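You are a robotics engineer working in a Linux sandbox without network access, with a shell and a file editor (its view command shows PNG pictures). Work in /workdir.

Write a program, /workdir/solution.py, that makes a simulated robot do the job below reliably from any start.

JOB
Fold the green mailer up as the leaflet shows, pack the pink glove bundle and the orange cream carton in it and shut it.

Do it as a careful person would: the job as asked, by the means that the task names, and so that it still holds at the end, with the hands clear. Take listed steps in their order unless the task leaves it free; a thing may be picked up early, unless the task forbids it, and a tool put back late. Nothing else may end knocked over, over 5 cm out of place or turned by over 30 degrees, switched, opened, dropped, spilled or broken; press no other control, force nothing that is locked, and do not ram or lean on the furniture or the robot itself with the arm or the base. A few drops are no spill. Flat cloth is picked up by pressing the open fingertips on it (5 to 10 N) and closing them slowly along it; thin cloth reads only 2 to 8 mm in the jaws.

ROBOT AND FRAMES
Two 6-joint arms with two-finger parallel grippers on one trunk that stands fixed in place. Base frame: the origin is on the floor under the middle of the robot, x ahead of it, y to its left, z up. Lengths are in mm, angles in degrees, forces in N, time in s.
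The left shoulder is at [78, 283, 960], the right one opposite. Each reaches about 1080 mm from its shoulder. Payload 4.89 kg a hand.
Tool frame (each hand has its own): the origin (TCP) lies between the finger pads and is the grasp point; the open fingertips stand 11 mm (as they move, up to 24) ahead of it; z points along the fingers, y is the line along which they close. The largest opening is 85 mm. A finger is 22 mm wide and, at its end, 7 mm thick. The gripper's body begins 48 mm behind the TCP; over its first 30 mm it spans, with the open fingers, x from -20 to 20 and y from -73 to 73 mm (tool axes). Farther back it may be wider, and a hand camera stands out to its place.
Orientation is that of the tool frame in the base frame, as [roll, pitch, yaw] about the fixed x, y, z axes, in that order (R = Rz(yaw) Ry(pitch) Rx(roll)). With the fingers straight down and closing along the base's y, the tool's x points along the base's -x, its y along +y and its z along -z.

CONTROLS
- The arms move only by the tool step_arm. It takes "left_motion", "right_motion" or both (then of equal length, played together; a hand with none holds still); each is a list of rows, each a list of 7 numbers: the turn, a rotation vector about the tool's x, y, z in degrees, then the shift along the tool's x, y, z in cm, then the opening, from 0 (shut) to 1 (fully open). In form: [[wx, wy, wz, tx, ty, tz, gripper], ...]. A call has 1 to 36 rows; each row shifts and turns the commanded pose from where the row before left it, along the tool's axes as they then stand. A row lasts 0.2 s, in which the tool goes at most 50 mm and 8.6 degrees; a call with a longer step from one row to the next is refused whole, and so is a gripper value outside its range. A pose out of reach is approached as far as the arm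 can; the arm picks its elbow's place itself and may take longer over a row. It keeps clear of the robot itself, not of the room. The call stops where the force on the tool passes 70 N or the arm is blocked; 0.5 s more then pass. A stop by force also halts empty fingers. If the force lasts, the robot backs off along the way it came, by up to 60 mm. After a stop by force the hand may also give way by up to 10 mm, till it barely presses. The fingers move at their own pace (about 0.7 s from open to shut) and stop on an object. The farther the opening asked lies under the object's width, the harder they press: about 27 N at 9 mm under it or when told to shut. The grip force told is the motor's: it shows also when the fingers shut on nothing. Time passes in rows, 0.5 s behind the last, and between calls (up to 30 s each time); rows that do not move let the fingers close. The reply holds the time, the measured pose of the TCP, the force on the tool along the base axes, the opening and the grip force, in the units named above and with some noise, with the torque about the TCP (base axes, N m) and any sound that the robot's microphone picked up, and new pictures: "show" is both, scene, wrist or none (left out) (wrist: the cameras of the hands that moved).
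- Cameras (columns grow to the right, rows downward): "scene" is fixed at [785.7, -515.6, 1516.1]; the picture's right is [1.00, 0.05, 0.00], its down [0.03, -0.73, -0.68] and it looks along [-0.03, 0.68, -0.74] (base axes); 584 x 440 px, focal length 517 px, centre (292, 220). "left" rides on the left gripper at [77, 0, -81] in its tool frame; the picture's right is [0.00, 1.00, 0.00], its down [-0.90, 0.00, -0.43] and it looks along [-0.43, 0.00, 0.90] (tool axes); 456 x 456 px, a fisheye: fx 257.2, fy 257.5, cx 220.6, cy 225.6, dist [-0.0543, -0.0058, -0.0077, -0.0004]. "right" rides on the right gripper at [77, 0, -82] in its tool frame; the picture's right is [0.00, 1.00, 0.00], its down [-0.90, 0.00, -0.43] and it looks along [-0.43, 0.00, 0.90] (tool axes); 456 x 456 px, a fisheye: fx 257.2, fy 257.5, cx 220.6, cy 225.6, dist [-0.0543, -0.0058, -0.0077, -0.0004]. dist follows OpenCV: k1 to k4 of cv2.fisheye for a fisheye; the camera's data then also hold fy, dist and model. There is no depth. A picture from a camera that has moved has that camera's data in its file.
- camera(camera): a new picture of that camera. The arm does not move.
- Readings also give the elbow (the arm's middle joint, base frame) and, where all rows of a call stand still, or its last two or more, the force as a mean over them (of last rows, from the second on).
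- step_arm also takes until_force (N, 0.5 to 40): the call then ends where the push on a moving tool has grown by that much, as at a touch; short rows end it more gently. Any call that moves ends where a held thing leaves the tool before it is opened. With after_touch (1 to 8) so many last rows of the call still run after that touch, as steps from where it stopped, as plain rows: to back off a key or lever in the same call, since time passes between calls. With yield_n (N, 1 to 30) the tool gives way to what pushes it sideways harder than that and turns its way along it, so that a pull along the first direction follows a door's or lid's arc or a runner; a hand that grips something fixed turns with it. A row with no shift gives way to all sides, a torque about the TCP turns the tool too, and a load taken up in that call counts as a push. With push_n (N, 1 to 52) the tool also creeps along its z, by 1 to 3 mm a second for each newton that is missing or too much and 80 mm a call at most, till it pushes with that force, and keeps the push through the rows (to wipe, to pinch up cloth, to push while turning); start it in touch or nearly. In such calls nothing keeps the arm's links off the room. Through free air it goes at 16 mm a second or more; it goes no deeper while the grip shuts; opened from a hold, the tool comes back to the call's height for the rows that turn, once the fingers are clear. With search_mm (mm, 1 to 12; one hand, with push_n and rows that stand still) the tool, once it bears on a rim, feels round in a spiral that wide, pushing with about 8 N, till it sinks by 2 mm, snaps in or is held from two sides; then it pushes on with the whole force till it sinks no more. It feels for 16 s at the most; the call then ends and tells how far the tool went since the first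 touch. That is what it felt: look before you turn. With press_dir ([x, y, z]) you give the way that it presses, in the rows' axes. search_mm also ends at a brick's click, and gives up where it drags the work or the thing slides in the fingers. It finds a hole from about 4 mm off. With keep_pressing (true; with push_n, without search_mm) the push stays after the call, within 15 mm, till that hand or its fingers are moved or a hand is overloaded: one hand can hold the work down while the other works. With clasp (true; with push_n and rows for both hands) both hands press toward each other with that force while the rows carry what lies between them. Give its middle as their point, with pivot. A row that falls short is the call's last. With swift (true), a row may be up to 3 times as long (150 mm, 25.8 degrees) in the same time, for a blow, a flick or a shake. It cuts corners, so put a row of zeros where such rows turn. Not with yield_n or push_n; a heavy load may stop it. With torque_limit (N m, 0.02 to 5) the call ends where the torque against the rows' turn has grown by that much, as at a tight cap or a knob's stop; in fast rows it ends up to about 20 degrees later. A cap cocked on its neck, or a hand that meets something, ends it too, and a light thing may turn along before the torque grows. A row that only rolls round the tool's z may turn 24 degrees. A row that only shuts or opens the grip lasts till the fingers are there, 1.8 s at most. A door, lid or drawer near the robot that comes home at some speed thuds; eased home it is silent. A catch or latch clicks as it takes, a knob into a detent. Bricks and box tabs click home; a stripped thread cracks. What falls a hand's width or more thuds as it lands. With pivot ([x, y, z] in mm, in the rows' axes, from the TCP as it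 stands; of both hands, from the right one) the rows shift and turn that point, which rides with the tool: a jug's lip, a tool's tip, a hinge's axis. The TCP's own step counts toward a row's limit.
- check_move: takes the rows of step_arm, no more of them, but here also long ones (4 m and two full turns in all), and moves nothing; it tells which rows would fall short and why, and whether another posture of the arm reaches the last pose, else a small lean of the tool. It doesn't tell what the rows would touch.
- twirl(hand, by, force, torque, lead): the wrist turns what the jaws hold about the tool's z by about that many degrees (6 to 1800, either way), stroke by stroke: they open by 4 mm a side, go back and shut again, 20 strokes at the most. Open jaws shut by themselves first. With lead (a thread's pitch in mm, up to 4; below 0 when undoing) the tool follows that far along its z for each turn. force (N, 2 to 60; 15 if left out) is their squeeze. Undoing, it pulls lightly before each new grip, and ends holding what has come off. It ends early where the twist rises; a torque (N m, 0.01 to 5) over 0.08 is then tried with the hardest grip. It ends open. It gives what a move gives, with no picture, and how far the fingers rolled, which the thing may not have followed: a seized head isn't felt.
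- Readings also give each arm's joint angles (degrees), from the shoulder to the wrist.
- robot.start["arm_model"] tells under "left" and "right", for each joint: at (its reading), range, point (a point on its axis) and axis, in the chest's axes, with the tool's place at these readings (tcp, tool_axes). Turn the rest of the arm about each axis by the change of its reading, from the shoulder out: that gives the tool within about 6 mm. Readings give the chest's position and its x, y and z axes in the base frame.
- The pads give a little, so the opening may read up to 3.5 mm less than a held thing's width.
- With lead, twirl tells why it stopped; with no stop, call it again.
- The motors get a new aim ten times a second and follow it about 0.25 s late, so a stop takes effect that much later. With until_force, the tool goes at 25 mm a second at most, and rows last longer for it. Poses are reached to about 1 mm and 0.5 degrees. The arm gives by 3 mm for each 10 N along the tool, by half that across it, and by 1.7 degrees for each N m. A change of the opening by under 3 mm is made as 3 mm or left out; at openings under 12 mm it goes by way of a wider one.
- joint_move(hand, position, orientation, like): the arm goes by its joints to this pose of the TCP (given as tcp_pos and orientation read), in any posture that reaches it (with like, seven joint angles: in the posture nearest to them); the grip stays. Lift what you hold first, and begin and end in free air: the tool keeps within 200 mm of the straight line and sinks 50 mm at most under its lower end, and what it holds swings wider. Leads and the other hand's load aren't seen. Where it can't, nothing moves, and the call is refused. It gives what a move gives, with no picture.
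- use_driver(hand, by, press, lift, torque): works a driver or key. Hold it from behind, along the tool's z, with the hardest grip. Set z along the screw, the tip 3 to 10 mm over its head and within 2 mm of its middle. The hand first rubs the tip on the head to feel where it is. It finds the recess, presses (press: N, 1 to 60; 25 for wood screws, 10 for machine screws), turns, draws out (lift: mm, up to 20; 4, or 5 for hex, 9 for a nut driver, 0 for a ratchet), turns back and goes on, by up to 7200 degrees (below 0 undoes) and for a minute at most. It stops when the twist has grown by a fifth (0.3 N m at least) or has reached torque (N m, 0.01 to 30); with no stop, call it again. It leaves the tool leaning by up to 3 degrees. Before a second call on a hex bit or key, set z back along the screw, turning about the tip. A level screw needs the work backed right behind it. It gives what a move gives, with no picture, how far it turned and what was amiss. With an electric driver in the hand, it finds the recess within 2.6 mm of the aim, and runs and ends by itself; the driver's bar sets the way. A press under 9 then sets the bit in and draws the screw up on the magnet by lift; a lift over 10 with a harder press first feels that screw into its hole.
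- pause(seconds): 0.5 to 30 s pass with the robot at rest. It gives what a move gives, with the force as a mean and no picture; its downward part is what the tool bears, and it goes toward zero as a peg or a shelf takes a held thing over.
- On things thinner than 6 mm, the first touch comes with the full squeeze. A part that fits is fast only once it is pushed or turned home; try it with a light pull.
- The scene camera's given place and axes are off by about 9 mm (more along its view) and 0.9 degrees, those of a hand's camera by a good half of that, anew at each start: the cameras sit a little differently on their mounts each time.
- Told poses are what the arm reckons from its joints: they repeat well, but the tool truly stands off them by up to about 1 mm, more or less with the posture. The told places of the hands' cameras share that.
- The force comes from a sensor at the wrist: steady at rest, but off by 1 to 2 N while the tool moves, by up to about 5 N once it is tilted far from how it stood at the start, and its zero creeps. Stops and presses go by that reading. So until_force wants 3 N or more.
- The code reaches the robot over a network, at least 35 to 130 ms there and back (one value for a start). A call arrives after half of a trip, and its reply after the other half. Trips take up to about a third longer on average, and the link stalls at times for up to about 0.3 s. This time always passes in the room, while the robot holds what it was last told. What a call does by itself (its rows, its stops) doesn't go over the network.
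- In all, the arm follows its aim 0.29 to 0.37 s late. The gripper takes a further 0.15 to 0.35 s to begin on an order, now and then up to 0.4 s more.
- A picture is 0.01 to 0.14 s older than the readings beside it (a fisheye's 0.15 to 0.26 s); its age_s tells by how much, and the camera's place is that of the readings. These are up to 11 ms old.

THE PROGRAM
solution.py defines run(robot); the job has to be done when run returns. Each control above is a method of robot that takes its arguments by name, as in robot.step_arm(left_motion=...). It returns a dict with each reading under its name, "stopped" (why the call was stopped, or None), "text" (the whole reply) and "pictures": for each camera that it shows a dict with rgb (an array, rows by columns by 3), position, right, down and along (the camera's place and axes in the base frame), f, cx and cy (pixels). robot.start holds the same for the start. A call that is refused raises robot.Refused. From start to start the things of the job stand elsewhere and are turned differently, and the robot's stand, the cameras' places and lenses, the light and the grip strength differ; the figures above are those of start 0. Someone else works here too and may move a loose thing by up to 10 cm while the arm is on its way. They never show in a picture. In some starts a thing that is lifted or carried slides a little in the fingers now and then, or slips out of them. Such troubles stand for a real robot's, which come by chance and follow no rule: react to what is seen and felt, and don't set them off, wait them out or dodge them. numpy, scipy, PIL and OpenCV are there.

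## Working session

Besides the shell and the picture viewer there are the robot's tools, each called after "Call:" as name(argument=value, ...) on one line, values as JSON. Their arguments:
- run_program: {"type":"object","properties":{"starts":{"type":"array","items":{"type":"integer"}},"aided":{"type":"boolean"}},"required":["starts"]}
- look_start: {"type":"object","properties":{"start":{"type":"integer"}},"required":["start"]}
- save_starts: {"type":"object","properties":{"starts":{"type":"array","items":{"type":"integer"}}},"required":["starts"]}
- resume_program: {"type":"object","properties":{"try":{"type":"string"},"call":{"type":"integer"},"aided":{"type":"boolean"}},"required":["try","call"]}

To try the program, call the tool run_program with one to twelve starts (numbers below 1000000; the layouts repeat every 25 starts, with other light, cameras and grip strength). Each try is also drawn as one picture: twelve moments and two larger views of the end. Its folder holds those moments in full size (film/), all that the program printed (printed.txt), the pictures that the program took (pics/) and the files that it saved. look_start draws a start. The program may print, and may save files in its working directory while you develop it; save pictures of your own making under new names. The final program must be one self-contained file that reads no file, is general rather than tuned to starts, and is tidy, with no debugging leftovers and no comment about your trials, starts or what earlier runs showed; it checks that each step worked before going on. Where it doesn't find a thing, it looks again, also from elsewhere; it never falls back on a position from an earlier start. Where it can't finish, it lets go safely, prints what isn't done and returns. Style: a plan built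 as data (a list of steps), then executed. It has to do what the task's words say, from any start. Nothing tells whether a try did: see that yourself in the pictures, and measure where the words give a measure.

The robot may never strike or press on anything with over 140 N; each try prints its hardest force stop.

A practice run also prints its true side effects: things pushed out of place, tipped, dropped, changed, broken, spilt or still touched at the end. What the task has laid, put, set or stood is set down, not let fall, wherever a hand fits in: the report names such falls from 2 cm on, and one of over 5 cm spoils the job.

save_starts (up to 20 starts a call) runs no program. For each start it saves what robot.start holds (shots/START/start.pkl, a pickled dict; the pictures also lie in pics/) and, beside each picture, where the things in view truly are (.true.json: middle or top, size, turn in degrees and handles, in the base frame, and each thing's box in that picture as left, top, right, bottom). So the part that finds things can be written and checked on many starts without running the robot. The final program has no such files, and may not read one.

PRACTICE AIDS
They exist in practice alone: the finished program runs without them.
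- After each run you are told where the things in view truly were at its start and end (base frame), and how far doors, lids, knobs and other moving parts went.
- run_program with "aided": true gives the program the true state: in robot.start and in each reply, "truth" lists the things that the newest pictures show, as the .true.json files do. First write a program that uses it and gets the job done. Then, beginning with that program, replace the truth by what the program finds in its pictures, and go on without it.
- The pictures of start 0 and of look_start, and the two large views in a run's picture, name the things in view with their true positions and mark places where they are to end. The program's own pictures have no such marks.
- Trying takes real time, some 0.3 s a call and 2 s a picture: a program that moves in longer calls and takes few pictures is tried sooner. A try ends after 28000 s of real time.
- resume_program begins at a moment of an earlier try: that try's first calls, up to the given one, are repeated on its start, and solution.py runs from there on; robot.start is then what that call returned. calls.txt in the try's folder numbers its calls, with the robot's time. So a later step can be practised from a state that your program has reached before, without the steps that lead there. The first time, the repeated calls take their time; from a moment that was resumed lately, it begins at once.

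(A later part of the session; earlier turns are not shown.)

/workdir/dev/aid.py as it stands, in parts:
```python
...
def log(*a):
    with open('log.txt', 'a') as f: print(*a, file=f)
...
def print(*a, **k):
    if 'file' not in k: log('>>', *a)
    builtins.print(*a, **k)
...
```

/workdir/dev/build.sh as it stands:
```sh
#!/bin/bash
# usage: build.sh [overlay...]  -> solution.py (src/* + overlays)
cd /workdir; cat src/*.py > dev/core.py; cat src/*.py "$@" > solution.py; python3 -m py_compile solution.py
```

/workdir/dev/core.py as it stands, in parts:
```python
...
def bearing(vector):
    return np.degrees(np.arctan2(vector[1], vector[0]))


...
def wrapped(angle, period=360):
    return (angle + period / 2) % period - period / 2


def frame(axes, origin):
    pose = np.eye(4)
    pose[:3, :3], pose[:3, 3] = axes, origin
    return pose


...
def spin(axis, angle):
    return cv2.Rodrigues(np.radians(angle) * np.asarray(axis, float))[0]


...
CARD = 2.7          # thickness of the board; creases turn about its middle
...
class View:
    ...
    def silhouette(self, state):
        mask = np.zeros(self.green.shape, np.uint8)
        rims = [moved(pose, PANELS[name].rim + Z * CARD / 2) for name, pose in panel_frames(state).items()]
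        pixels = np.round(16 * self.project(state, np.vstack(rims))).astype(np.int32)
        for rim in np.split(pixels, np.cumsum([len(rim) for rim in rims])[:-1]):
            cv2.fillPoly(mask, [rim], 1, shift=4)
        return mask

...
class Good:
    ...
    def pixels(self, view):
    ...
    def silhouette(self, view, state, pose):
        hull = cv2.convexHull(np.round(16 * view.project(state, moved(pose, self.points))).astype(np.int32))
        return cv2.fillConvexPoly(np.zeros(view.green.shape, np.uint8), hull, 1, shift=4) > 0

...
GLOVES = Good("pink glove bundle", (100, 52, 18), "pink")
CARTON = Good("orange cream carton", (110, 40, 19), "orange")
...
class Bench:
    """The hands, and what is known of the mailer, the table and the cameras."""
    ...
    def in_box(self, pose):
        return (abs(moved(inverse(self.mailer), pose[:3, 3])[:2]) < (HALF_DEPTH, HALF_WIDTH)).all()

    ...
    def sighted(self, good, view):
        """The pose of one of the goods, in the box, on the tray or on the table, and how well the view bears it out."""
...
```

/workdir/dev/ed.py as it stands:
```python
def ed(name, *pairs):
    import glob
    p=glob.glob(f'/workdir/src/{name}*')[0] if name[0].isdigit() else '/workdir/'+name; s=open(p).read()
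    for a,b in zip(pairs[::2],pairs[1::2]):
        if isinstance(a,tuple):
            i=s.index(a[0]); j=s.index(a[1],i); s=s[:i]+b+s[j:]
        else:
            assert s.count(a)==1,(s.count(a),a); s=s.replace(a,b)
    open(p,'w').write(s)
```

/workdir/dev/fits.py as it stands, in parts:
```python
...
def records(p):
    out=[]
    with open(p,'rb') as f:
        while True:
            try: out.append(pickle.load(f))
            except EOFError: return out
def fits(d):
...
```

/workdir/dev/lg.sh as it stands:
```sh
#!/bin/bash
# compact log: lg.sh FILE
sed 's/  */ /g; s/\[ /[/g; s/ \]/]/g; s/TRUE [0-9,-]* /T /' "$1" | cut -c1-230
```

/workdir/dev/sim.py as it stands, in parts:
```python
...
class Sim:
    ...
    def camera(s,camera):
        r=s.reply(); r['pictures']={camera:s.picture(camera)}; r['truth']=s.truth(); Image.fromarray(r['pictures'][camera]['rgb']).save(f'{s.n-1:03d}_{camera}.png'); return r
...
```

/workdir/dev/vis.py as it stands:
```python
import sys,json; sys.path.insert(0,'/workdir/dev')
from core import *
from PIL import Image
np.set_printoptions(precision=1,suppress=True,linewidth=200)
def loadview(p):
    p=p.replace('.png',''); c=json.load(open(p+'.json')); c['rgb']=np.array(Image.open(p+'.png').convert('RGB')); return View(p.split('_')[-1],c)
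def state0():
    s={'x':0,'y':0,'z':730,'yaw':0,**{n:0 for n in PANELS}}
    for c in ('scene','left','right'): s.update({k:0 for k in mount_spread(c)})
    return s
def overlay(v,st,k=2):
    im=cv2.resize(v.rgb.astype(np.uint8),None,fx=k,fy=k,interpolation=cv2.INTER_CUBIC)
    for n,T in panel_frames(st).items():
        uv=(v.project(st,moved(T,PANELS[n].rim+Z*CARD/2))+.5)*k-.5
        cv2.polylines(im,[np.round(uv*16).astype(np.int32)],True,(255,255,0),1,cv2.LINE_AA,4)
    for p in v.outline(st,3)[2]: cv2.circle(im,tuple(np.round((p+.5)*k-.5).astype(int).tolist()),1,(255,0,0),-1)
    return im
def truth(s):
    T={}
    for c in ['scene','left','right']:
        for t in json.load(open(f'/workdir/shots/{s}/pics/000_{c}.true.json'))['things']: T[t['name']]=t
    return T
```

Call:
run_program(starts=[22,4,1,0], aided=true)

```text
start 22: the program ran to its end; ended at 715 s after 418 calls; force stops 0; side effects: none; picture: runs/029_start22/film.png
truly, at the start (base frame, mm): green mailer middle [484.0, -318.0, 731.0], turned -84.0 degrees; pink glove bundle middle [469.0, -625.0, 743.0], turned -90.0 degrees; green mailer inside top [488.0, -317.0, 733.0], turned -84.0 degrees; orange cream carton middle [609.0, -625.0, 743.0], turned -90.0 degrees; green mailer right wall top middle [501.0, -472.0, 731.0], turned to 0.0 degrees (shut 90.0, open 0.0); green mailer right inner wall middle [505.0, -506.0, 731.0], turned to 0.0 degrees (shut 90.0, open 0.0); green mailer right outer wall middle [497.0, -437.0, 731.0], turned to -0.0 degrees (shut 90.0, open 0.0); green mailer right front ear middle [410.0, -437.0, 731.0], turned to -0.0 degrees (shut 90.0, open 0.0); green mailer left inner wall middle [463.0, -130.0, 731.0], turned to 0.0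 degrees (shut 90.0, open 0.0); green mailer left wall top middle [467.0, -164.0, 731.0], turned to 0.0 degrees (shut 90.0, open 0.0); green mailer right back ear middle [582.0, -417.0, 731.0], turned to 0.0 degrees (shut 90.0, open 0.0); green mailer left outer wall middle [470.0, -198.0, 731.0], turned to -0.0 degrees (shut 90.0, open 0.0); small blue tray middle [539.0, -625.0, 734.0], turned -90.0 degrees; green mailer left back ear middle [558.0, -199.0, 731.0], turned to 0.0 degrees (shut 90.0, open 0.0); green mailer front wall middle [397.0, -328.0, 731.0], turned to 0.0 degrees (shut 90.0, open 0.0); green mailer left front ear middle [385.0, -218.0, 731.0], turned to -0.0 degrees (shut 90.0, open 0.0)
truly, at the end (base frame, mm): green mailer right wall top middle [504.0, -100.0, 794.0], turned to 93.6 degrees (shut 90.0, open 0.0); green mailer left wall top middle [503.0, 70.0, 794.0], turned to 92.0 degrees (shut 90.0, open 0.0); green mailer right outer wall middle [504.0, -104.0, 763.0], turned to 89.6 degrees (shut 90.0, open 0.0); green mailer left outer wall middle [503.0, 73.0, 763.0], turned to 89.6 degrees (shut 90.0, open 0.0); green mailer right lid wing middle [505.0, -92.0, 769.0], turned to 91.8 degrees (shut 90.0, open 0.0); green mailer left lid wing middle [505.0, 61.0, 769.0], turned to 92.5 degrees (shut 90.0, open 0.0); green mailer right inner wall middle [504.0, -97.0, 763.0], turned to 85.8 degrees (shut 90.0, open 0.0); green mailer left inner wall middle [503.0, 66.0, 763.0], turned to 87.3 degrees (shut 90.0, open 0.0); green mailer lid middle [504.0, -15.0, 792.0], turned to 91.3 degrees (shut 90.0, open 0.0); green mailer front wall middle [447.0, -15.0, 763.0], turned to 89.3 degrees (shut 90.0, open 0.0); green mailer back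 wall middle [560.0, -15.0, 763.0], turned to 91.0 degrees (shut 90.0, open 0.0)
truly, parts that move: green mailer right wall top turns from 90 (shut) to 0 (open) degrees: 0 at the start, 0 to 99.1 on the way, 93.6 at the end; green mailer right inner wall turns from 90 (shut) to 0 (open) degrees: 0 at the start, 0 to 109.5 on the way, 85.8 at the end; green mailer right outer wall turns from 90 (shut) to 0 (open) degrees: -0 at the start, -0 to 90.5 on the way, 89.6 at the end; green mailer right front ear turns from 90 (shut) to 0 (open) degrees: -0 at the start, -16.9 to 159.4 on the way, 89.5 at the end; green mailer left inner wall turns from 90 (shut) to 0 (open) degrees: 0 at the start, 0 to 109.8 on the way, 87.3 at the end; green mailer left wall top turns from 90 (shut) to 0 (open) degrees: 0 at the start, 0 to 95.5 on the way, 92 at the end; green mailer right back ear turns from 90 (shut) to 0 (open) degrees: 0 at the start, -1.8 to 158.4 on the way, 89.5 at the end; green mailer left outer wall turns from 90 (shut) to 0 (open) degrees: -0 at the start, -0 to 90.6 on the way, 89.6 at the end
The mailer is folded, packed and shut.

start 4: the program ran to its end; ended at 781 s after 462 calls; force stops 0; side effects: none; picture: runs/029_start4/film.png
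truly, at the start (base frame, mm): green mailer middle [752.0, 133.0, 731.0], turned -41.0 degrees; pink glove bundle middle [985.0, -108.0, 743.0], turned -153.0 degrees; green mailer inside top [755.0, 136.0, 733.0], turned -41.0 degrees; orange cream carton middle [1049.0, -232.0, 743.0], turned -153.0 degrees; green mailer left inner wall middle [609.0, 256.0, 731.0], turned to 0.0 degrees (shut 90.0, open 0.0); green mailer left wall top middle [635.0, 234.0, 731.0], turned to 0.0 degrees (shut 90.0, open 0.0); green mailer left back ear middle [725.0, 270.0, 731.0], turned to 0.0 degrees (shut 90.0, open 0.0); green mailer left outer wall middle [661.0, 211.0, 731.0], turned to -0.0 degrees (shut 90.0, open 0.0); green mailer left lid wing middle [790.0, 331.0, 731.0], turned to 0.0 degrees (shut 90.0, open 0.0); green mailer left front ear middle [612.0, 139.0, 731.0], turned to -0.0 degrees (shut 90.0, open 0.0); green mailer back wall middle [809.0, 200.0, 731.0], turned to -0.0 degrees (shut 90.0, open 0.0); green mailer lid middle [866.0, 265.0, 731.0], turned to -0.0 degrees (shut 90.0, open 0.0); green mailer front wall middle [695.0, 66.0, 731.0], turned to 0.0 degrees (shut 90.0, open 0.0); green mailer tuck flap middle [920.0, 328.0, 731.0], turned to -0.0 degrees (shut 90.0, open 0.0); green mailer right back ear middle [892.0, 127.0, 731.0], turned to 0.0 degrees (shut 90.0, open 0.0); green mailer right lid wing middle [942.0, 200.0, 731.0], turned to 0.0 degrees (shut 90.0, open 0.0)
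truly, at the end (base frame, mm): green mailer right wall top middle [641.0, 82.0, 794.0], turned to 93.0 degrees (shut 90.0, open 0.0); green mailer left wall top middle [644.0, 253.0, 794.0], turned to 92.9 degrees (shut 90.0, open 0.0); green mailer left outer wall middle [644.0, 256.0, 763.0], turned to 89.6 degrees (shut 90.0, open 0.0); green mailer right outer wall middle [641.0, 79.0, 763.0], turned to 89.6 degrees (shut 90.0, open 0.0); green mailer left lid wing middle [645.0, 245.0, 769.0], turned to 89.5 degrees (shut 90.0, open 0.0); green mailer right lid wing middle [642.0, 91.0, 769.0], turned to 91.6 degrees (shut 90.0, open 0.0); green mailer right inner wall middle [641.0, 86.0, 763.0], turned to 86.4 degrees (shut 90.0, open 0.0); green mailer left inner wall middle [644.0, 249.0, 763.0], turned to 86.4 degrees (shut 90.0, open 0.0); green mailer lid middle [643.0, 167.0, 792.0], turned to 91.3 degrees (shut 90.0, open 0.0); green mailer front wall middle [585.0, 168.0, 763.0], turned to 89.3 degrees (shut 90.0, open 0.0); green mailer back wall middle [698.0, 166.0, 763.0], turned to 91.0 degrees (shut 90.0, open 0.0); small blue tray middle [978.0, -177.0, 734.0], turned -148.0 degrees
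truly, parts that move: green mailer left inner wall turns from 90 (shut) to 0 (open) degrees: 0 at the start, 0 to 110 on the way, 86.4 at the end; green mailer left wall top turns from 90 (shut) to 0 (open) degrees: 0 at the start, 0 to 94.3 on the way, 92.9 at the end; green mailer left back ear turns from 90 (shut) to 0 (open) degrees: 0 at the start, -1.8 to 153.8 on the way, 89.5 at the end; green mailer left outer wall turns from 90 (shut) to 0 (open) degrees: -0 at the start, -0 to 90.7 on the way, 89.6 at the end; green mailer left lid wing turns from 90 (shut) to 0 (open) degrees: 0 at the start, 0 to 150.3 on the way, 89.5 at the end; green mailer left front ear turns from 90 (shut) to 0 (open) degrees: -0 at the start, -14.3 to 158.5 on the way, 89.5 at the end; green mailer back wall turns from 90 (shut) to 0 (open) degrees: -0 at the start, -0 to 135.8 on the way, 91 at the end; green mailer lid turns from 90 (shut) to 0 (open) degrees: -0 at the start, -44.9 to 91.3 on the way, 91.3 at the end
Could not pack the orange cream carton: stopped in row 3 (right hand): the held thing left the tool; the commanded pose is now the measured one
The mailer is folded, packed and shut.

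start 1: the program ran to its end; ended at 798 s after 446 calls; force stops 0; side effects: none; picture: runs/029_start1/film.png
truly, at the start (base frame, mm): green mailer middle [736.0, 206.0, 731.0], turned -53.0 degrees; pink glove bundle middle [964.0, -30.0, 743.0], turned -39.0 degrees; green mailer inside top [739.0, 209.0, 733.0], turned -53.0 degrees; orange cream carton middle [1052.0, 79.0, 743.0], turned -39.0 degrees; green mailer left inner wall middle [623.0, 358.0, 731.0], turned to 0.0 degrees (shut 90.0, open 0.0); green mailer left front ear middle [601.0, 243.0, 731.0], turned to -0.0 degrees (shut 90.0, open 0.0); green mailer left wall top middle [643.0, 330.0, 731.0], turned to 0.0 degrees (shut 90.0, open 0.0); green mailer left outer wall middle [664.0, 302.0, 731.0], turned to -0.0 degrees (shut 90.0, open 0.0); green mailer left back ear middle [740.0, 346.0, 731.0], turned to 0.0 degrees (shut 90.0, open 0.0); green mailer front wall middle [666.0, 154.0, 731.0], turned to 0.0 degrees (shut 90.0, open 0.0); green mailer back wall middle [807.0, 259.0, 731.0], turned to -0.0 degrees (shut 90.0, open 0.0); green mailer left lid wing middle [816.0, 391.0, 731.0], turned to 0.0 degrees (shut 90.0, open 0.0); green mailer right front ear middle [732.0, 66.0, 731.0], turned to -0.0 degrees (shut 90.0, open 0.0); green mailer lid middle [876.0, 311.0, 731.0], turned to -0.0 degrees (shut 90.0, open 0.0); green mailer right outer wall middle [808.0, 110.0, 731.0], turned to -0.0 degrees (shut 90.0, open 0.0); green mailer right back ear middle [871.0, 170.0, 731.0], turned to 0.0 degrees (shut 90.0, open 0.0)
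truly, at the end (base frame, mm): green mailer right wall top middle [713.0, 132.0, 794.0], turned to 91.8 degrees (shut 90.0, open 0.0); green mailer left wall top middle [714.0, 302.0, 794.0], turned to 92.9 degrees (shut 90.0, open 0.0); green mailer right outer wall middle [713.0, 128.0, 763.0], turned to 89.6 degrees (shut 90.0, open 0.0); green mailer left outer wall middle [714.0, 306.0, 763.0], turned to 89.6 degrees (shut 90.0, open 0.0); green mailer right lid wing middle [714.0, 142.0, 769.0], turned to 94.0 degrees (shut 90.0, open 0.0); green mailer left lid wing middle [715.0, 294.0, 769.0], turned to 90.6 degrees (shut 90.0, open 0.0); green mailer right inner wall middle [713.0, 136.0, 763.0], turned to 87.5 degrees (shut 90.0, open 0.0); green mailer left inner wall middle [714.0, 298.0, 763.0], turned to 86.5 degrees (shut 90.0, open 0.0); green mailer lid middle [714.0, 217.0, 792.0], turned to 91.3 degrees (shut 90.0, open 0.0); green mailer front wall middle [657.0, 217.0, 763.0], turned to 89.3 degrees (shut 90.0, open 0.0); green mailer back wall middle [770.0, 217.0, 763.0], turned to 91.0 degrees (shut 90.0, open 0.0); small blue tray middle [985.0, 13.0, 734.0], turned -39.0 degrees; mailer leaflet middle [1103.0, 555.0, 863.0], turned -48.0 degrees
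truly, parts that move: green mailer left inner wall turns from 90 (shut) to 0 (open) degrees: 0 at the start, 0 to 110.7 on the way, 86.5 at the end; green mailer left front ear turns from 90 (shut) to 0 (open) degrees: -0 at the start, -17.4 to 155.4 on the way, 89.5 at the end; green mailer left wall top turns from 90 (shut) to 0 (open) degrees: 0 at the start, 0 to 96.6 on the way, 92.9 at the end; green mailer left outer wall turns from 90 (shut) to 0 (open) degrees: -0 at the start, -0 to 90.5 on the way, 89.6 at the end; green mailer left back ear turns from 90 (shut) to 0 (open) degrees: 0 at the start, -2.5 to 153.8 on the way, 89.5 at the end; green mailer front wall turns from 90 (shut) to 0 (open) degrees: 0 at the start, 0 to 142.6 on the way, 89.3 at the end; green mailer back wall turns from 90 (shut) to 0 (open) degrees: -0 at the start, -0 to 136.3 on the way, 91 at the end; green mailer left lid wing turns from 90 (shut) to 0 (open) degrees: 0 at the start, 0 to 152.1 on the way, 90.6 at the end
Could not pack the orange cream carton: the right hand cannot reach its next place
The mailer is folded, packed and shut.

start 0: the program ran to its end; ended at 740 s after 438 calls; force stops 0; side effects: none; picture: runs/029_start0/film.png
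truly, at the start (base frame, mm): green mailer middle [689.0, 137.0, 731.0], turned -83.0 degrees; pink glove bundle middle [911.0, -111.0, 743.0], turned -42.0 degrees; green mailer inside top [693.0, 137.0, 733.0], turned -83.0 degrees; orange cream carton middle [1005.0, -8.0, 743.0], turned -42.0 degrees; green mailer left inner wall middle [666.0, 324.0, 731.0], turned to 0.0 degrees (shut 90.0, open 0.0); green mailer left wall top middle [670.0, 290.0, 731.0], turned to 0.0 degrees (shut 90.0, open 0.0); green mailer left front ear middle [590.0, 235.0, 731.0], turned to -0.0 degrees (shut 90.0, open 0.0); green mailer left outer wall middle [674.0, 256.0, 731.0], turned to -0.0 degrees (shut 90.0, open 0.0); green mailer left back ear middle [762.0, 256.0, 731.0], turned to 0.0 degrees (shut 90.0, open 0.0); green mailer front wall middle [602.0, 126.0, 731.0], turned to 0.0 degrees (shut 90.0, open 0.0); green mailer right inner wall middle [712.0, -51.0, 731.0], turned to 0.0 degrees (shut 90.0, open 0.0); green mailer right front ear middle [616.0, 17.0, 731.0], turned to -0.0 degrees (shut 90.0, open 0.0); green mailer right wall top middle [708.0, -17.0, 731.0], turned to 0.0 degrees (shut 90.0, open 0.0); green mailer right outer wall middle [703.0, 18.0, 731.0], turned to -0.0 degrees (shut 90.0, open 0.0); green mailer left lid wing middle [850.0, 257.0, 731.0], turned to 0.0 degrees (shut 90.0, open 0.0); green mailer back wall middle [776.0, 147.0, 731.0], turned to -0.0 degrees (shut 90.0, open 0.0)
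truly, at the end (base frame, mm): green mailer right wall top middle [659.0, 73.0, 794.0], turned to 93.0 degrees (shut 90.0, open 0.0); green mailer left wall top middle [667.0, 243.0, 794.0], turned to 91.7 degrees (shut 90.0, open 0.0); green mailer right outer wall middle [659.0, 70.0, 763.0], turned to 89.6 degrees (shut 90.0, open 0.0); green mailer left outer wall middle [667.0, 247.0, 763.0], turned to 89.6 degrees (shut 90.0, open 0.0); green mailer right lid wing middle [660.0, 83.0, 769.0], turned to 94.0 degrees (shut 90.0, open 0.0); green mailer left lid wing middle [668.0, 234.0, 769.0], turned to 92.1 degrees (shut 90.0, open 0.0); green mailer right inner wall middle [659.0, 77.0, 763.0], turned to 86.4 degrees (shut 90.0, open 0.0); green mailer left inner wall middle [667.0, 239.0, 763.0], turned to 87.6 degrees (shut 90.0, open 0.0); green mailer lid middle [663.0, 158.0, 792.0], turned to 91.3 degrees (shut 90.0, open 0.0); green mailer front wall middle [606.0, 161.0, 763.0], turned to 89.3 degrees (shut 90.0, open 0.0); green mailer back wall middle [719.0, 155.0, 763.0], turned to 91.0 degrees (shut 90.0, open 0.0); small blue tray middle [958.0, -59.0, 734.0], turned -42.0 degrees; mailer leaflet middle [1017.0, 498.0, 863.0], turned -43.0 degrees
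truly, parts that move: green mailer left inner wall turns from 90 (shut) to 0 (open) degrees: 0 at the start, 0 to 109.8 on the way, 87.6 at the end; green mailer left wall top turns from 90 (shut) to 0 (open) degrees: 0 at the start, 0 to 92.9 on the way, 91.7 at the end; green mailer left front ear turns from 90 (shut) to 0 (open) degrees: -0 at the start, -11.5 to 156.3 on the way, 89.5 at the end; green mailer left outer wall turns from 90 (shut) to 0 (open) degrees: -0 at the start, -0 to 90.7 on the way, 89.6 at the end; green mailer left back ear turns from 90 (shut) to 0 (open) degrees: 0 at the start, -2.3 to 158.1 on the way, 89.5 at the end; green mailer front wall turns from 90 (shut) to 0 (open) degrees: 0 at the start, 0 to 140.4 on the way, 89.3 at the end; green mailer right inner wall turns from 90 (shut) to 0 (open) degrees: 0 at the start, 0 to 101.5 on the way, 86.4 at the end; green mailer right front ear turns from 90 (shut) to 0 (open) degrees: -0 at the start, -11.5 to 160.4 on the way, 89.5 at the end
The mailer is folded, packed and shut.
```

```bash
cd /workdir && dev/key.sh runs/029*
```

```text
029_start0 [438] t=740 #15 shut  | front 140,-11 | rest 84,-11 (saw 82.9) | sq9.4:85,85,70 | c, c | sq17.6:88,88,78 | sq9.7:88,89,79 | c, c | gripr51.8 | down 11 | gripr39.2 | down 2 | gripr39.6 | down 1 | nudge
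  last 
029_start1 [446] t=797 #15 shut  | [24]left | front 142,-15 | rest 85,-6 (saw 85.0) | sq9.2:86,86,69 | c, c | sq9.2:88,89,75 | c, c | gripr52.0 | down 0 | gripr52.0 | down 11 | 
  XX [347] travel:624<travel:735<nudge:1231<draw_nearer:1248<pick:1260<fetch:1361<pack:1374 [-11.1 169.7 170.1] [ -13.2 -170.2 170.8] | 
  >> Could not pack the orange cream carton: the right hand cannot reach its next place
   | nudge | gripr38.9 | down 0 | gripl38.9 | down 0
  last 
029_start22 [418] t=714 #15 shut  | [25]left | [38]left | front 142,-14 | rest 85,-6 (saw 83.7) | sq9.2:86,86,70 | c, c | sq9.2:87,89,71 | c, c | gripr52.2 | down 12 | [371]left | gripr38.1 | down -0
  last rwt=95
029_start4 [462] t=781 #15 shut  | [24]left | front 142,-14 | rest 84,-14 (saw 83.2) | sq9.2:85,86,70 | c, c | sq9.6:88,88,74 | c, c | nudge | gripr52.0 | down 0 | gripr52.0 | down 11 | gripr39.6 | [369]left | 
  XX [369] move:594<go:600<pick:1283<fetch:1361<pack:1374 [-14. 169.3 169.4] [ 361.1 -370.7 73. ] | 
  >> Could not pack the orange cream carton: stopped in row 3 (right hand): the held thing left the tool; the commanded pose is now the measured one
   | gripr38.8 | down 1 | gripr38.8 | down 0
  last 
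```

```bash
cd /workdir && cp -r src bak/src_ctx6a
f() { dev/lg.sh runs/029_start$1/log.txt | sed 's/misfit/m/; s/,7[23][0-9].[0-9] y/ y/; s/ e\[[^]]*\]//; s/ oF\[[^]]*\]//; s/ T y.*//' | awk '/#13 pack/{p=1} /#14 pack/{p=0} p' | grep -v "] seen" | cut -c1-190; echo; }; f 22; f 4; f 1; f 0
```

```text
== [352] t=630 #13 pack the pink glove bundle
[358] found r p[-13.3 -171. 170.2] F[0.2 -0.5 -1.7] w85.1 [106.3 -606.5 4.] 0 
[362] close look 0.55 r p[108.4 -606.5 76.7] F[-0.3 -0.2 0.1] w64.4 [609.8 -625.9 733.] [0. 0. -100.] p(503,-17,742 y-90 t0) o(609,-625,743 y0 t0)
[368] close look 0.97 r p[108.6 -605.6 76.8] F[-0.1 -0.7 -0.5] w64.4 [610. -625.2 733.] [0. 0. -100.] p(503,-17,742 y-90 t0) o(609,-625,743 y0 t0)
 [371] stopped stopped in row 3 (right hand): the held thing left the tool; the commanded pose is now the measured one
[373] gripped r p[104.7 -610.2 32.6] F[0.4 -0.7 -0.2] w38.1 10.8 
 [381] stopped stopped in row 10 (right hand): the force on the tool changed by as much as was asked; the commanded pose now 
[382] down r p[0.5 0.4 48.9] F[0.3 -0.6 1.] w38.1 -0.05757591634915116 p(503,-17,742 y-90 t0) o(504,-12,761 y-90 t0)
[392] found r p[-12. -171.2 170.2] F[-0.1 -0.6 -1.6] w85.1 [0.2 4.3 20.7] 90 

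== [354] t=637 #13 pack the pink glove bundle
[360] found r p[-9. -169.1 171.4] F[0. -0.9 1.] w85.2 [378.4 -391.2 4.] 122 
[364] close look 0.97 r p[357.3 -363. 79.4] F[-0. 0.1 -0.8] w64.4 [1016.1 -237.3 733.1] [-61.4 -9.8 -78.3] p(640,167,742 y89 t0) o(1015,-236,743 y-58 t0)
[368] gripped r p[360.9 -369.9 33.8] F[-0.2 0.9 -1.3] w39.6 13.7 
 [369] stopped stopped in row 3 (right hand): the held thing left the tool; the commanded pose is now the measured one
XX [369] move:594<go:600<pick:1283<fetch:1361<pack:1374 [-14. 169.3 169.4] [361.1 -370.7 73.]
>> Could not pack the orange cream carton: stopped in row 3 (right hand): the held thing left the tool; the commanded pose is now the measured one
[385] found r p[-6.5 -169.5 169.9] F[0.3 -1.9 1.1] w85.2 [376.2 -385.6 4.] 129 
[389] close look 0.98 r p[361.6 -368.1 75.2] F[-0. 1. -0.3] w64.4 [1012.7 -233.1 733.1] [-61.6 0. -78.8] p(640,167,742 y89 t0) o(1012,-231,743 y-52 t0)
[392] close look 0.98 r p[365.5 -375.6 76.1] F[-1.3 0.7 -0.7] w64.4 [1013.1 -233. 733.1] [-61.6 0. -78.8] p(640,167,742 y89 t0) o(1012,-231,743 y-52 t0)
[396] gripped r p[365.9 -375.9 31.] F[-0.5 0.8 -0.6] w38.8 10.7 
 [400] stopped stopped in row 10 (right hand): the force on the tool changed by as much as was asked; the commanded pose now 
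[401] down r p[114.3 -231.5 26.7] F[1. -0.8 0.5] w38.8 0.5938332414852994 p(640,167,742 y89 t0) o(765,-51,740 y45 t0)
[409] found r p[111.7 -231.7 107.9] F[0.2 -0.3 -0.2] w59.2 [127.1 -217.7 0.] 46 
[413] close look 0.95 r p[126.4 -217.8 72.9] F[0.5 -0.3 0.1] w64.4 [766.7 -51.6 729.1] [0. 0. -100.] p(640,167,742 y89 t0) o(765,-51,739 y45 t0)
[417] gripped r p[126.4 -217.9 28.4] F[0.1 -0.1 1.6] w38.8 10.6 
 [425] stopped stopped in row 10 (right hand): the force on the tool changed by as much as was asked; the commanded pose now 
[426] down r p[-1.3 -0.9 49.4] F[-0.5 -0.3 -0.4] w38.8 0.47337343723131653 p(640,167,742 y89 t0) o(640,168,761 y89 t0)
[436] found r p[-6.3 -170. 170.2] F[0.5 -1.3 0.6] w85.2 [-2.5 2.3 20.7] 90 

== [340] t=642 #13 pack the pink glove bundle
[346] found r p[-13.1 -170.3 170.8] F[-0.5 1.9 1.] w85.2 [347.8 -145.2 0.] 50 
XX [347] travel:624<travel:735<nudge:1231<draw_nearer:1248<pick:1260<fetch:1361<pack:1374 [-11.1 169.7 170.1] [-13.2 -170.2 170.8]
>> Could not pack the orange cream carton: the right hand cannot reach its next place
[362] found r p[-8.8 -170.4 170.9] F[-0.6 2.2 0.8] w85.2 [343.9 -143.3 4.] 51 
[367] nudging r p[257. -215.1 39.] F[-1.1 0.1 9.2] w0.0 [0.9 0.2 8.5] p(712,215,742 y89 t0) o(1027,51,743 y51 t0)
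[369] nudged r p[220. -233.2 31.] F[3.7 3.7 9.1] w0.0 [-36.3 -17.7 0.5] p(712,215,742 y89 t0) o(1004,41,743 y51 t0)
[373] close look 0.97 r p[283. -186.1 77.] F[1. 2. 0.3] w64.8 [1006.8 42. 733.1] [61.4 -9.8 -78.3] p(712,215,742 y89 t0) o(1004,41,743 y51 t0)
[376] close look 0.96 r p[280.1 -191.3 74.7] F[1. 2.1 0.1] w64.8 [1006.2 42.1 733.1] [61.6 0. -78.8] p(712,215,742 y89 t0) o(1004,41,743 y51 t0)
[380] gripped r p[279. -190.6 30.2] F[1. 2.1 0.] w38.9 16.0 
 [384] stopped stopped in row 10 (right hand): the force on the tool changed by as much as was asked; the commanded pose now 
[385] down r p[86.9 -190.2 26.2] F[1.2 1.4 1.4] w38.9 0.06587659933938994 p(712,215,742 y89 t0) o(813,41,740 y45 t0)
[393] found r p[86.1 -189.3 107.2] F[1.5 1.9 -0.1] w59.2 [101.1 -174.9 0.] 45 
[397] close look 0.97 l p[102.3 -174.8 73.5] F[-1.1 0.8 0.8] w64.3 [814.5 40.6 729.1] [0. 0. -100.] p(712,215,742 y89 t0) o(813,41,739 y45 t0)
[401] gripped l p[102.7 -175.5 28.6] F[0. 0. 1.2] w38.9 15.1 
 [409] stopped stopped in row 10 (left hand): the force on the tool changed by as much as was asked; the commanded pose now l
[410] down l p[0.7 0.1 49.4] F[-0.6 0.7 0.5] w38.9 0.4454167950854071 p(712,215,742 y89 t0) o(715,218,761 y89 t0)
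[420] found r p[-6.3 -361.1 360.2] F[-1.1 2.6 0.4] w85.2 [1.6 -1.6 20.7] 90 

== [339] t=609 #13 pack the pink glove bundle
[345] found r p[-6.4 -171.3 170.2] F[-3.3 2.4 2.3] w85.3 [356. -151.4 4.] 50 
[349] close look 0.93 r p[340.6 -170.5 77.1] F[-1.3 0.4 -0.4] w64.4 [1003.8 -8.8 734.1] [61.6 0. -78.8] p(661,158,742 y86 t0) o(1005,-8,743 y48 t0)
[353] gripped r p[333.5 -171.1 32.6] F[-1.5 -0.1 0.5] w39.2 10.7 
 [357] stopped stopped in row 10 (right hand): the force on the tool changed by as much as was asked; the commanded pose now 
[358] down r p[89.9 -217.4 28.4] F[-1.5 0.2 0.4] w39.2 2.3189865112834696 p(661,158,742 y86 t0) o(761,-44,740 y45 t0)
[366] found r p[89.5 -216.6 109.1] F[-1.8 -0.1 -0.7] w59.8 [105.6 -198.7 0.] 47 
[370] close look 0.72 r p[105.5 -198.3 72.8] F[-0.8 -0.2 -0.7] w64.4 [749.6 -54.9 730.1] [0. 0. -100.] p(661,158,742 y86 t0) o(761,-44,739 y45 t0)
[373] close look 0.65 r p[96.6 -209.1 73.4] F[-0.1 -0.4 -0.1] w64.4 [748.8 -55.5 730.1] [0. 0. -100.] p(661,158,742 y86 t0) o(761,-44,739 y45 t0)
[377] gripped r p[95.9 -209.8 27.9] F[0.1 0.2 0.] w39.6 10.6 
 [385] stopped stopped in row 10 (right hand): the force on the tool changed by as much as was asked; the commanded pose now 
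[386] down r p[1. 0.4 49.6] F[-0.6 -0.9 0.3] w39.2 0.6985267070294867 p(661,158,742 y86 t0) o(665,176,761 y87 t0)
[396] found r p[-2.5 -171.5 170.9] F[-2.2 2.6 1.2] w85.3 [1.1 19.2 20.7] 89 
[401] nudging l p[1.5 18.4 63.6] F[-2.3 -0. 8.1] w0.0 [0.3 -0.8 -0.3] p(661,158,742 y86 t0) o(665,176,760 y87 t0)
[403] nudged l p[1.9 0.3 63.5] F[-0.7 2.5 7.7] w0.0 [-0.2 -18.9 -0.4] p(661,158,742 y86 t0) o(664,158,760 y88 t0)
[412] found r p[-2.3 -171. 170.8] F[-1.9 1.9 2.5] w85.3 [0.9 1.4 20.7] 90 
```

```bash
cd /workdir && cat > tmp/t.py <<'EOF'
import sys; sys.path.insert(0,'dev')
from fits import *; from pic import pic
ims=[];ms=[]
for run,c in (('029_start0',369),('029_start22',361),('027_start17',427),('029_start1',344)):
    v=loadview(pic('runs/'+run,c)); im=v.rgb.astype(np.uint8); m=CARTON.pixels(v)
    r,g,b=np.moveaxis(cv2.GaussianBlur(v.rgb,(0,0),1),2,0); red=(r-g)/(r+10); sat=(r-b)/(r+10)
    o=im.copy(); cv2.drawContours(o,cv2.findContours(m,cv2.RETR_EXTERNAL,cv2.CHAIN_APPROX_NONE)[0],-1,(0,255,255),1)
    print(run,'wood',np.median(red[v.table]).round(2),np.median(sat[v.table]).round(2),'mask',np.percentile(red[m>0],(10,30,50,90)).round(2),np.percentile(sat[m>0],(10,30,50,90)).round(2))
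    ims.append(cv2.resize(o[:440,-440:],(380,380))); ms.append(cv2.resize(cv2.applyColorMap(np.clip(red*450,0,255).astype(np.uint8),cv2.COLORMAP_JET)[:440,-440:,::-1],(380,380)))
Image.fromarray(np.vstack([np.hstack(ims),np.hstack(ms)])).save('tmp/a.png')
EOF
python3 tmp/t.py
```

```text
029_start0 wood 0.16 0.37 mask [0.3 0.3 0.4 0.4] [0.5 0.6 0.7 0.8]
029_start22 wood 0.16 0.36 mask [0.3 0.4 0.4 0.4] [0.4 0.6 0.6 0.8]
027_start17 wood 0.18 0.4 mask [0.3 0.4 0.4 0.5] [0.5 0.6 0.7 0.8]
029_start1 wood 0.2 0.42 mask [0.3 0.3 0.4 0.5] [0.4 0.5 0.6 0.7]
```

View /workdir/tmp/a.png

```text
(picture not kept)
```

```bash
cd /workdir && cat > dev/goods_eval.py <<'EOF'
"""goods_eval.py RUNDIR... : sightings of the goods against the truth in the logs"""
import sys,re,os; os.environ['OMP_NUM_THREADS']='1'; sys.path.insert(0,'/workdir/dev')
from fits import *; from pic import pic
def cases(run):
    R=records(run+'/fits.pkl'); out=[]; stack=CARD; on=False
    for l in open(run+'/log.txt'):
        if '#12 ' in l: on=True
        if '#13 ' in l: stack+=18
        if '#14 ' in l: break
        m=re.match(r'\[(\d+)\] (seen|close look)',l)
        if not(on and m): continue
        n=int(m[1]); st=[r for r in R if r[0]<=n][-1][2]
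        T={k:np.array(v,float) for k,*v in re.findall(r' ([po])\((-?\d+),(-?\d+),(-?\d+) y(-?\d+)',l)}
        g=CARTON if stack>5 else GLOVES
        if g.name[0] not in T or T[g.name[0]][2]>775: continue
        for c in ([n-2,n-1,n] if m[2]=='seen' else [n]): out.append((run,c,m[2],g,T[g.name[0]],st,stack))
    return out
if __name__=='__main__':
    for run in sys.argv[1:]:
        o=[]
        for run,c,kind,g,T,st,stack in cases(run):
            b=Bench.__new__(Bench); b.state=st; b.stack=stack; v=loadview(pic(run,c)); p,sh=b.sighted(g,v)
            if sh<0.4 and kind=='seen': continue
            e=(T[:3]-p[:3,3])@p[:3,:3]; a=wrapped(T[3]-bearing(p[:,0]),180)
            o.append('.' if abs(e[0])<6 and abs(e[1])<5 and abs(a)<4 and (sh>.85 or kind=='seen') else f" {c}{v.camera[0]}{'C'*(kind!='seen')}{'B'*int(b.in_box(p))}:{g.name[0]}{sh:.2f}({e[0]:.0f},{e[1]:.0f},{a:.0f}) ")
        print(run[5:],''.join(o))
EOF
python3 dev/goods_eval.py runs/027_start4 runs/027_start17 runs/029*
cat > tmp/t.py <<'EOF'
import sys; sys.path.insert(0,'dev')
from goods_eval import *
np.set_printoptions(precision=2)
for run in glob.glob('runs/029*')+['runs/027_start17']:
    C=[c for c in cases(run) if c[3] is CARTON]
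    for run,c,kind,g,T,st,stack in [C[0]]+[c for c in C if c[2]!='seen'][-1:]:
        v=loadview(pic(run,c)); m=cv2.erode(g.silhouette(v,st,frame(spin(Z,T[3]),T[:3]-9.5*Z)).astype(np.uint8),np.ones((7,7),np.uint8))>0
        r,gr,b=np.moveaxis(cv2.GaussianBlur(v.rgb,(0,0),1),2,0); hue=(r-gr)/np.maximum(r-b,1)
        print(run[5:],v.camera,'wood hue',np.percentile(hue[v.table],(5,50,95,99.5)),'carton hue',np.percentile(hue[m],(1,10,50,95)),'r-g wood',np.percentile((r-gr)[v.table],(50,99)).round(),'carton',np.percentile((r-gr)[m],(1,10,50)).round())
EOF
python3 tmp/t.py
```

```text
027_start4  354s:p0.83(-8,0,-1) . 356r:p0.71(8,8,-3)  370rC:p0.93(9,0,1)  373rC:p0.95(8,0,1)  384s:p0.73(-1,-5,1) .... 416s:o0.91(-7,-0,0)  417l:o0.75(29,-2,-1) ..... 468lB:o0.91(7,-1,0) .
027_start17 ....... 384rB:p0.79(-10,2,-1) . 389l:o0.93(2,9,1) .. 407rC:o0.95(-10,1,1) .. 428lC:o0.75(12,-0,1) ... 454rB:o0.85(-12,1,-0) 
029_start0 .. 334sB:p0.52(1,-7,-17) ... 341l:o0.90(3,6,2) .... 370rC:o0.71(16,0,2)  373rC:o0.63(21,-0,1) . 392lB:o0.86(11,-1,2) . 407sB:o0.77(-11,-4,-1) ..
029_start1 . 291r:p0.77(-7,8,5) .... 335sB:p0.68(-9,-1,1) ... 342l:o0.93(4,13,1) .. 355l:o0.91(2,8,0)  356r:o0.90(-6,5,1) . 358l:o0.90(2,8,0) ........ 417rB:o0.84(-9,1,-1) 
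029_start22 . 322l:p0.60(4,28,-2) . 348lB:p0.88(6,-1,0) .. 354l:o0.75(-3,24,-3)  362rC:o0.56(-0,0,-0) ..
029_start4  293s:p0.83(-8,0,0) . 295r:p0.71(7,6,-1) . 312rC:p0.95(7,-1,1)  323s:p0.73(1,-8,0) ..... 356l:o0.82(16,-2,0) . 377s:o0.90(-6,1,0)  378l:o0.80(18,-3,-0)  380s:o0.89(-6,1,0)  381l:o0.81(17,-2,1) .. 404s:o0.92(-3,-5,-5) ....
029_start4 scene wood hue [0.33 0.36 0.39 0.6 ] carton hue [0.53 0.56 0.56 0.62] r-g wood [20. 25.] carton [ 9. 36. 71.]
029_start4 right wood hue [0.45 0.48 0.52 0.67] carton hue [0.56 0.57 0.62 0.67] r-g wood [28. 49.] carton [32. 44. 73.]
029_start1 scene wood hue [0.36 0.47 0.49 0.54] carton hue [0.59 0.61 0.64 0.7 ] r-g wood [28. 36.] carton [38. 49. 67.]
029_start1 left wood hue [0.39 0.43 0.48 0.7 ] carton hue [0.52 0.54 0.58 0.69] r-g wood [29. 57.] carton [25. 46. 84.]
029_start22 scene wood hue [0.45 0.48 0.51 0.57] carton hue [0.59 0.61 0.66 0.73] r-g wood [27. 33.] carton [30. 37. 63.]
029_start22 right wood hue [0.42 0.46 0.48 0.75] carton hue [0.58 0.58 0.62 0.74] r-g wood [25. 49.] carton [25. 42. 74.]
029_start0 scene wood hue [0.33 0.37 0.4  0.43] carton hue [0.53 0.56 0.59 0.65] r-g wood [20. 25.] carton [30. 37. 58.]
029_start0 right wood hue [0.39 0.42 0.47 0.65] carton hue [0.5  0.55 0.58 0.65] r-g wood [28. 56.] carton [24. 43. 80.]
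027_start17 scene wood hue [0.42 0.45 0.48 0.5 ] carton hue [0.57 0.58 0.61 0.64] r-g wood [25. 29.] carton [40. 48. 72.]
027_start17 left wood hue [0.41 0.45 0.49 0.66] carton hue [0.55 0.56 0.59 0.65] r-g wood [25. 49.] carton [29. 42. 68.]
```

```bash
cd /workdir && PYTHONPATH=dev python3 - <<'EOF'
from ed import ed
ed('30',
('            wood = np.median(np.r_[redness','        mask = cv2.morphologyEx(mask.astype'),
'''            hue = (red - green) / np.maximum(red - blue, 1)
            wood_red, wood_redness, wood_hue = (np.median(np.r_[kind[view.table], 0.2]) for kind in (red, redness, hue))
            mask = (redness > wood_redness + 0.1) & (yellowness > 0.1) & (red > 50)
            mask |= (hue > wood_hue + 0.07) & (hue < 0.85) & (red > np.maximum(wood_red, green + 20))   # in a glare
'''
)
EOF
dev/build.sh dev/aid.py; python3 dev/goods_eval.py runs/027_start4 runs/027_start17 runs/029* | sed -E 's/ [0-9]+[slr][CB]*:p[^ ]* /,/g'
```

```text
027_start4 ,.,,,,.... 416s:o0.92(-7,-1,0)  417l:o0.75(29,-2,-1) ..... 468lB:o0.91(7,-1,0) .
027_start17 .......,. 389l:o0.93(2,9,1) .. 407rC:o0.96(-6,1,0) ...... 454rB:o0.85(-12,1,-0) 
029_start0 ..,... 341l:o0.90(3,6,2) ....... 392lB:o0.86(11,-1,2) . 407sB:o0.77(-11,-4,-1) ..
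029_start1 .,....,... 342l:o0.93(4,13,1) .. 355l:o0.91(2,8,0)  356r:o0.90(-6,5,1) . 358l:o0.90(2,8,0) ........ 417rB:o0.84(-9,1,-1) 
029_start22 .,.,.. 354l:o0.78(-4,28,-2) ...
029_start4 ,.,.,,.... 355s:o0.89(-6,-0,0)  356l:o0.82(16,-2,0) . 377s:o0.91(-6,1,1)  378l:o0.80(18,-3,-0)  380s:o0.90(-6,1,0)  381l:o0.81(17,-2,1) .. 404s:o0.91(-4,-6,-1) ....
```

```bash
cd /workdir && for s in 1 4; do grep -o "^\[[0-9]*\] [a-z]*\| [po]([^)]*)" runs/029_start$s/log.txt | tr '\n' ' ' | sed 's/\[/\n[/g' | grep "o(" | awk '{k=$3 $4 $6 $7; if(k!=p) print; p=k}' | head -7; echo; done; sed -n '/^29[0-9] /,/^32[0-9] /p' runs/029_start1/calls.txt | tr '\n' ';' | cut -c1-700; dev/lg.sh runs/029_start1/log.txt | grep -E "^\[(29|30|31|32|33)[0-9]\] (found|close|gripped|down)" | cut -c1-70
```

```text
[279] flap  p(964,-30,743 y51 t0)  o(1052,79,743 y51 t0) 
[306] down  p(817,33,739 y45 t0)  o(1052,79,743 y51 t0) 
[326] seen  p(750,10,820 y-90 t0)  o(1052,79,743 y51 t0) 
[330] down  p(711,215,753 y-90 t0)  o(1052,79,743 y51 t0) 
[337] seen  p(712,215,742 y89 t0)  o(1052,79,743 y51 t0) 
[367] nudging  p(712,215,742 y89 t0)  o(1027,51,743 y51 t0) 
[369] nudged  p(712,215,742 y89 t0)  o(1004,41,743 y51 t0) 

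[283] flap  p(985,-108,743 y-63 t0)  o(1049,-232,743 y-63 t0) 
[308] nudged  p(941,-117,743 y-58 t0)  o(1015,-236,743 y-58 t0) 
[320] down  p(762,-53,739 y45 t0)  o(1015,-236,743 y-58 t0) 
[325] seen  p(761,-53,739 y45 t0)  o(1015,-236,743 y-58 t0) 
[340] seen  p(677,-38,821 y89 t0)  o(1015,-236,743 y-58 t0) 
[344] down  p(639,167,754 y89 t1)  o(1015,-236,743 y-58 t0) 
[351] seen  p(640,167,742 y89 t0)  o(1015,-236,743 y-58 t0) 

290 581.5 s camera;291 581.6 s camera;292 581.9 s camera;293 582.0 s camera;294 582.2 s camera;295 584.6 s step_arm;296 590.0 s step_arm;297 590.1 s camera;298 590.3 s camera;299 591.6 s step_arm;300 593.5 s step_arm;301 595.3 s step_arm;302 597.2 s step_arm;303 599.8 s step_arm;304 601.3 s step_arm;305 604.3 s step_arm;306 604.4 s camera;307 606.2 s step_arm;308 607.7 s step_arm;309 607.8 s camera;310 608.0 s camera;311 608.1 s camera;312 608.4 s camera;313 608.5 s camera;314 608.7 s camera;315 610.1 s step_arm;316 612.2 s step_arm;317 612.4 s camera;318 612.5 s camera;319 613.9 s step_arm;320 615.8 s step_arm;
[294] found r p[-10.5 -171.3 169.8] e[0.2 -0.4 -0.2] F[-0.8 2. 0.1] w8
[298] close look 0.94 r p[247. -251.4 72.6] e[0.4 0.8 -0.5] F[1.2 0.7 
[301] gripped r p[253.7 -250.8 28.4] e[0.9 0.2 0.3] F[1.2 2.3 3.] w52.
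[306] down r p[104.9 -186.2 24.5] e[0. 0. 0.] F[1.2 1. 0.7] w52.0 oF[-
[314] found r p[104.4 -185.5 105.5] e[0.2 -0. 0.] F[1.4 1.6 0.1] w72.0
[318] close look 0.92 r p[110.6 -179.6 71.3] e[0.1 0.2 0.7] F[0.2 -0.1
[321] gripped r p[108. -182.1 25.5] e[0.1 0.3 -0.1] F[-0.2 -0.1 0.] w5
[330] down r p[0.4 0.5 39.4] e[0. 0. 0.] F[-0.2 -0.3 -0.2] w52.0 oF[0.
```

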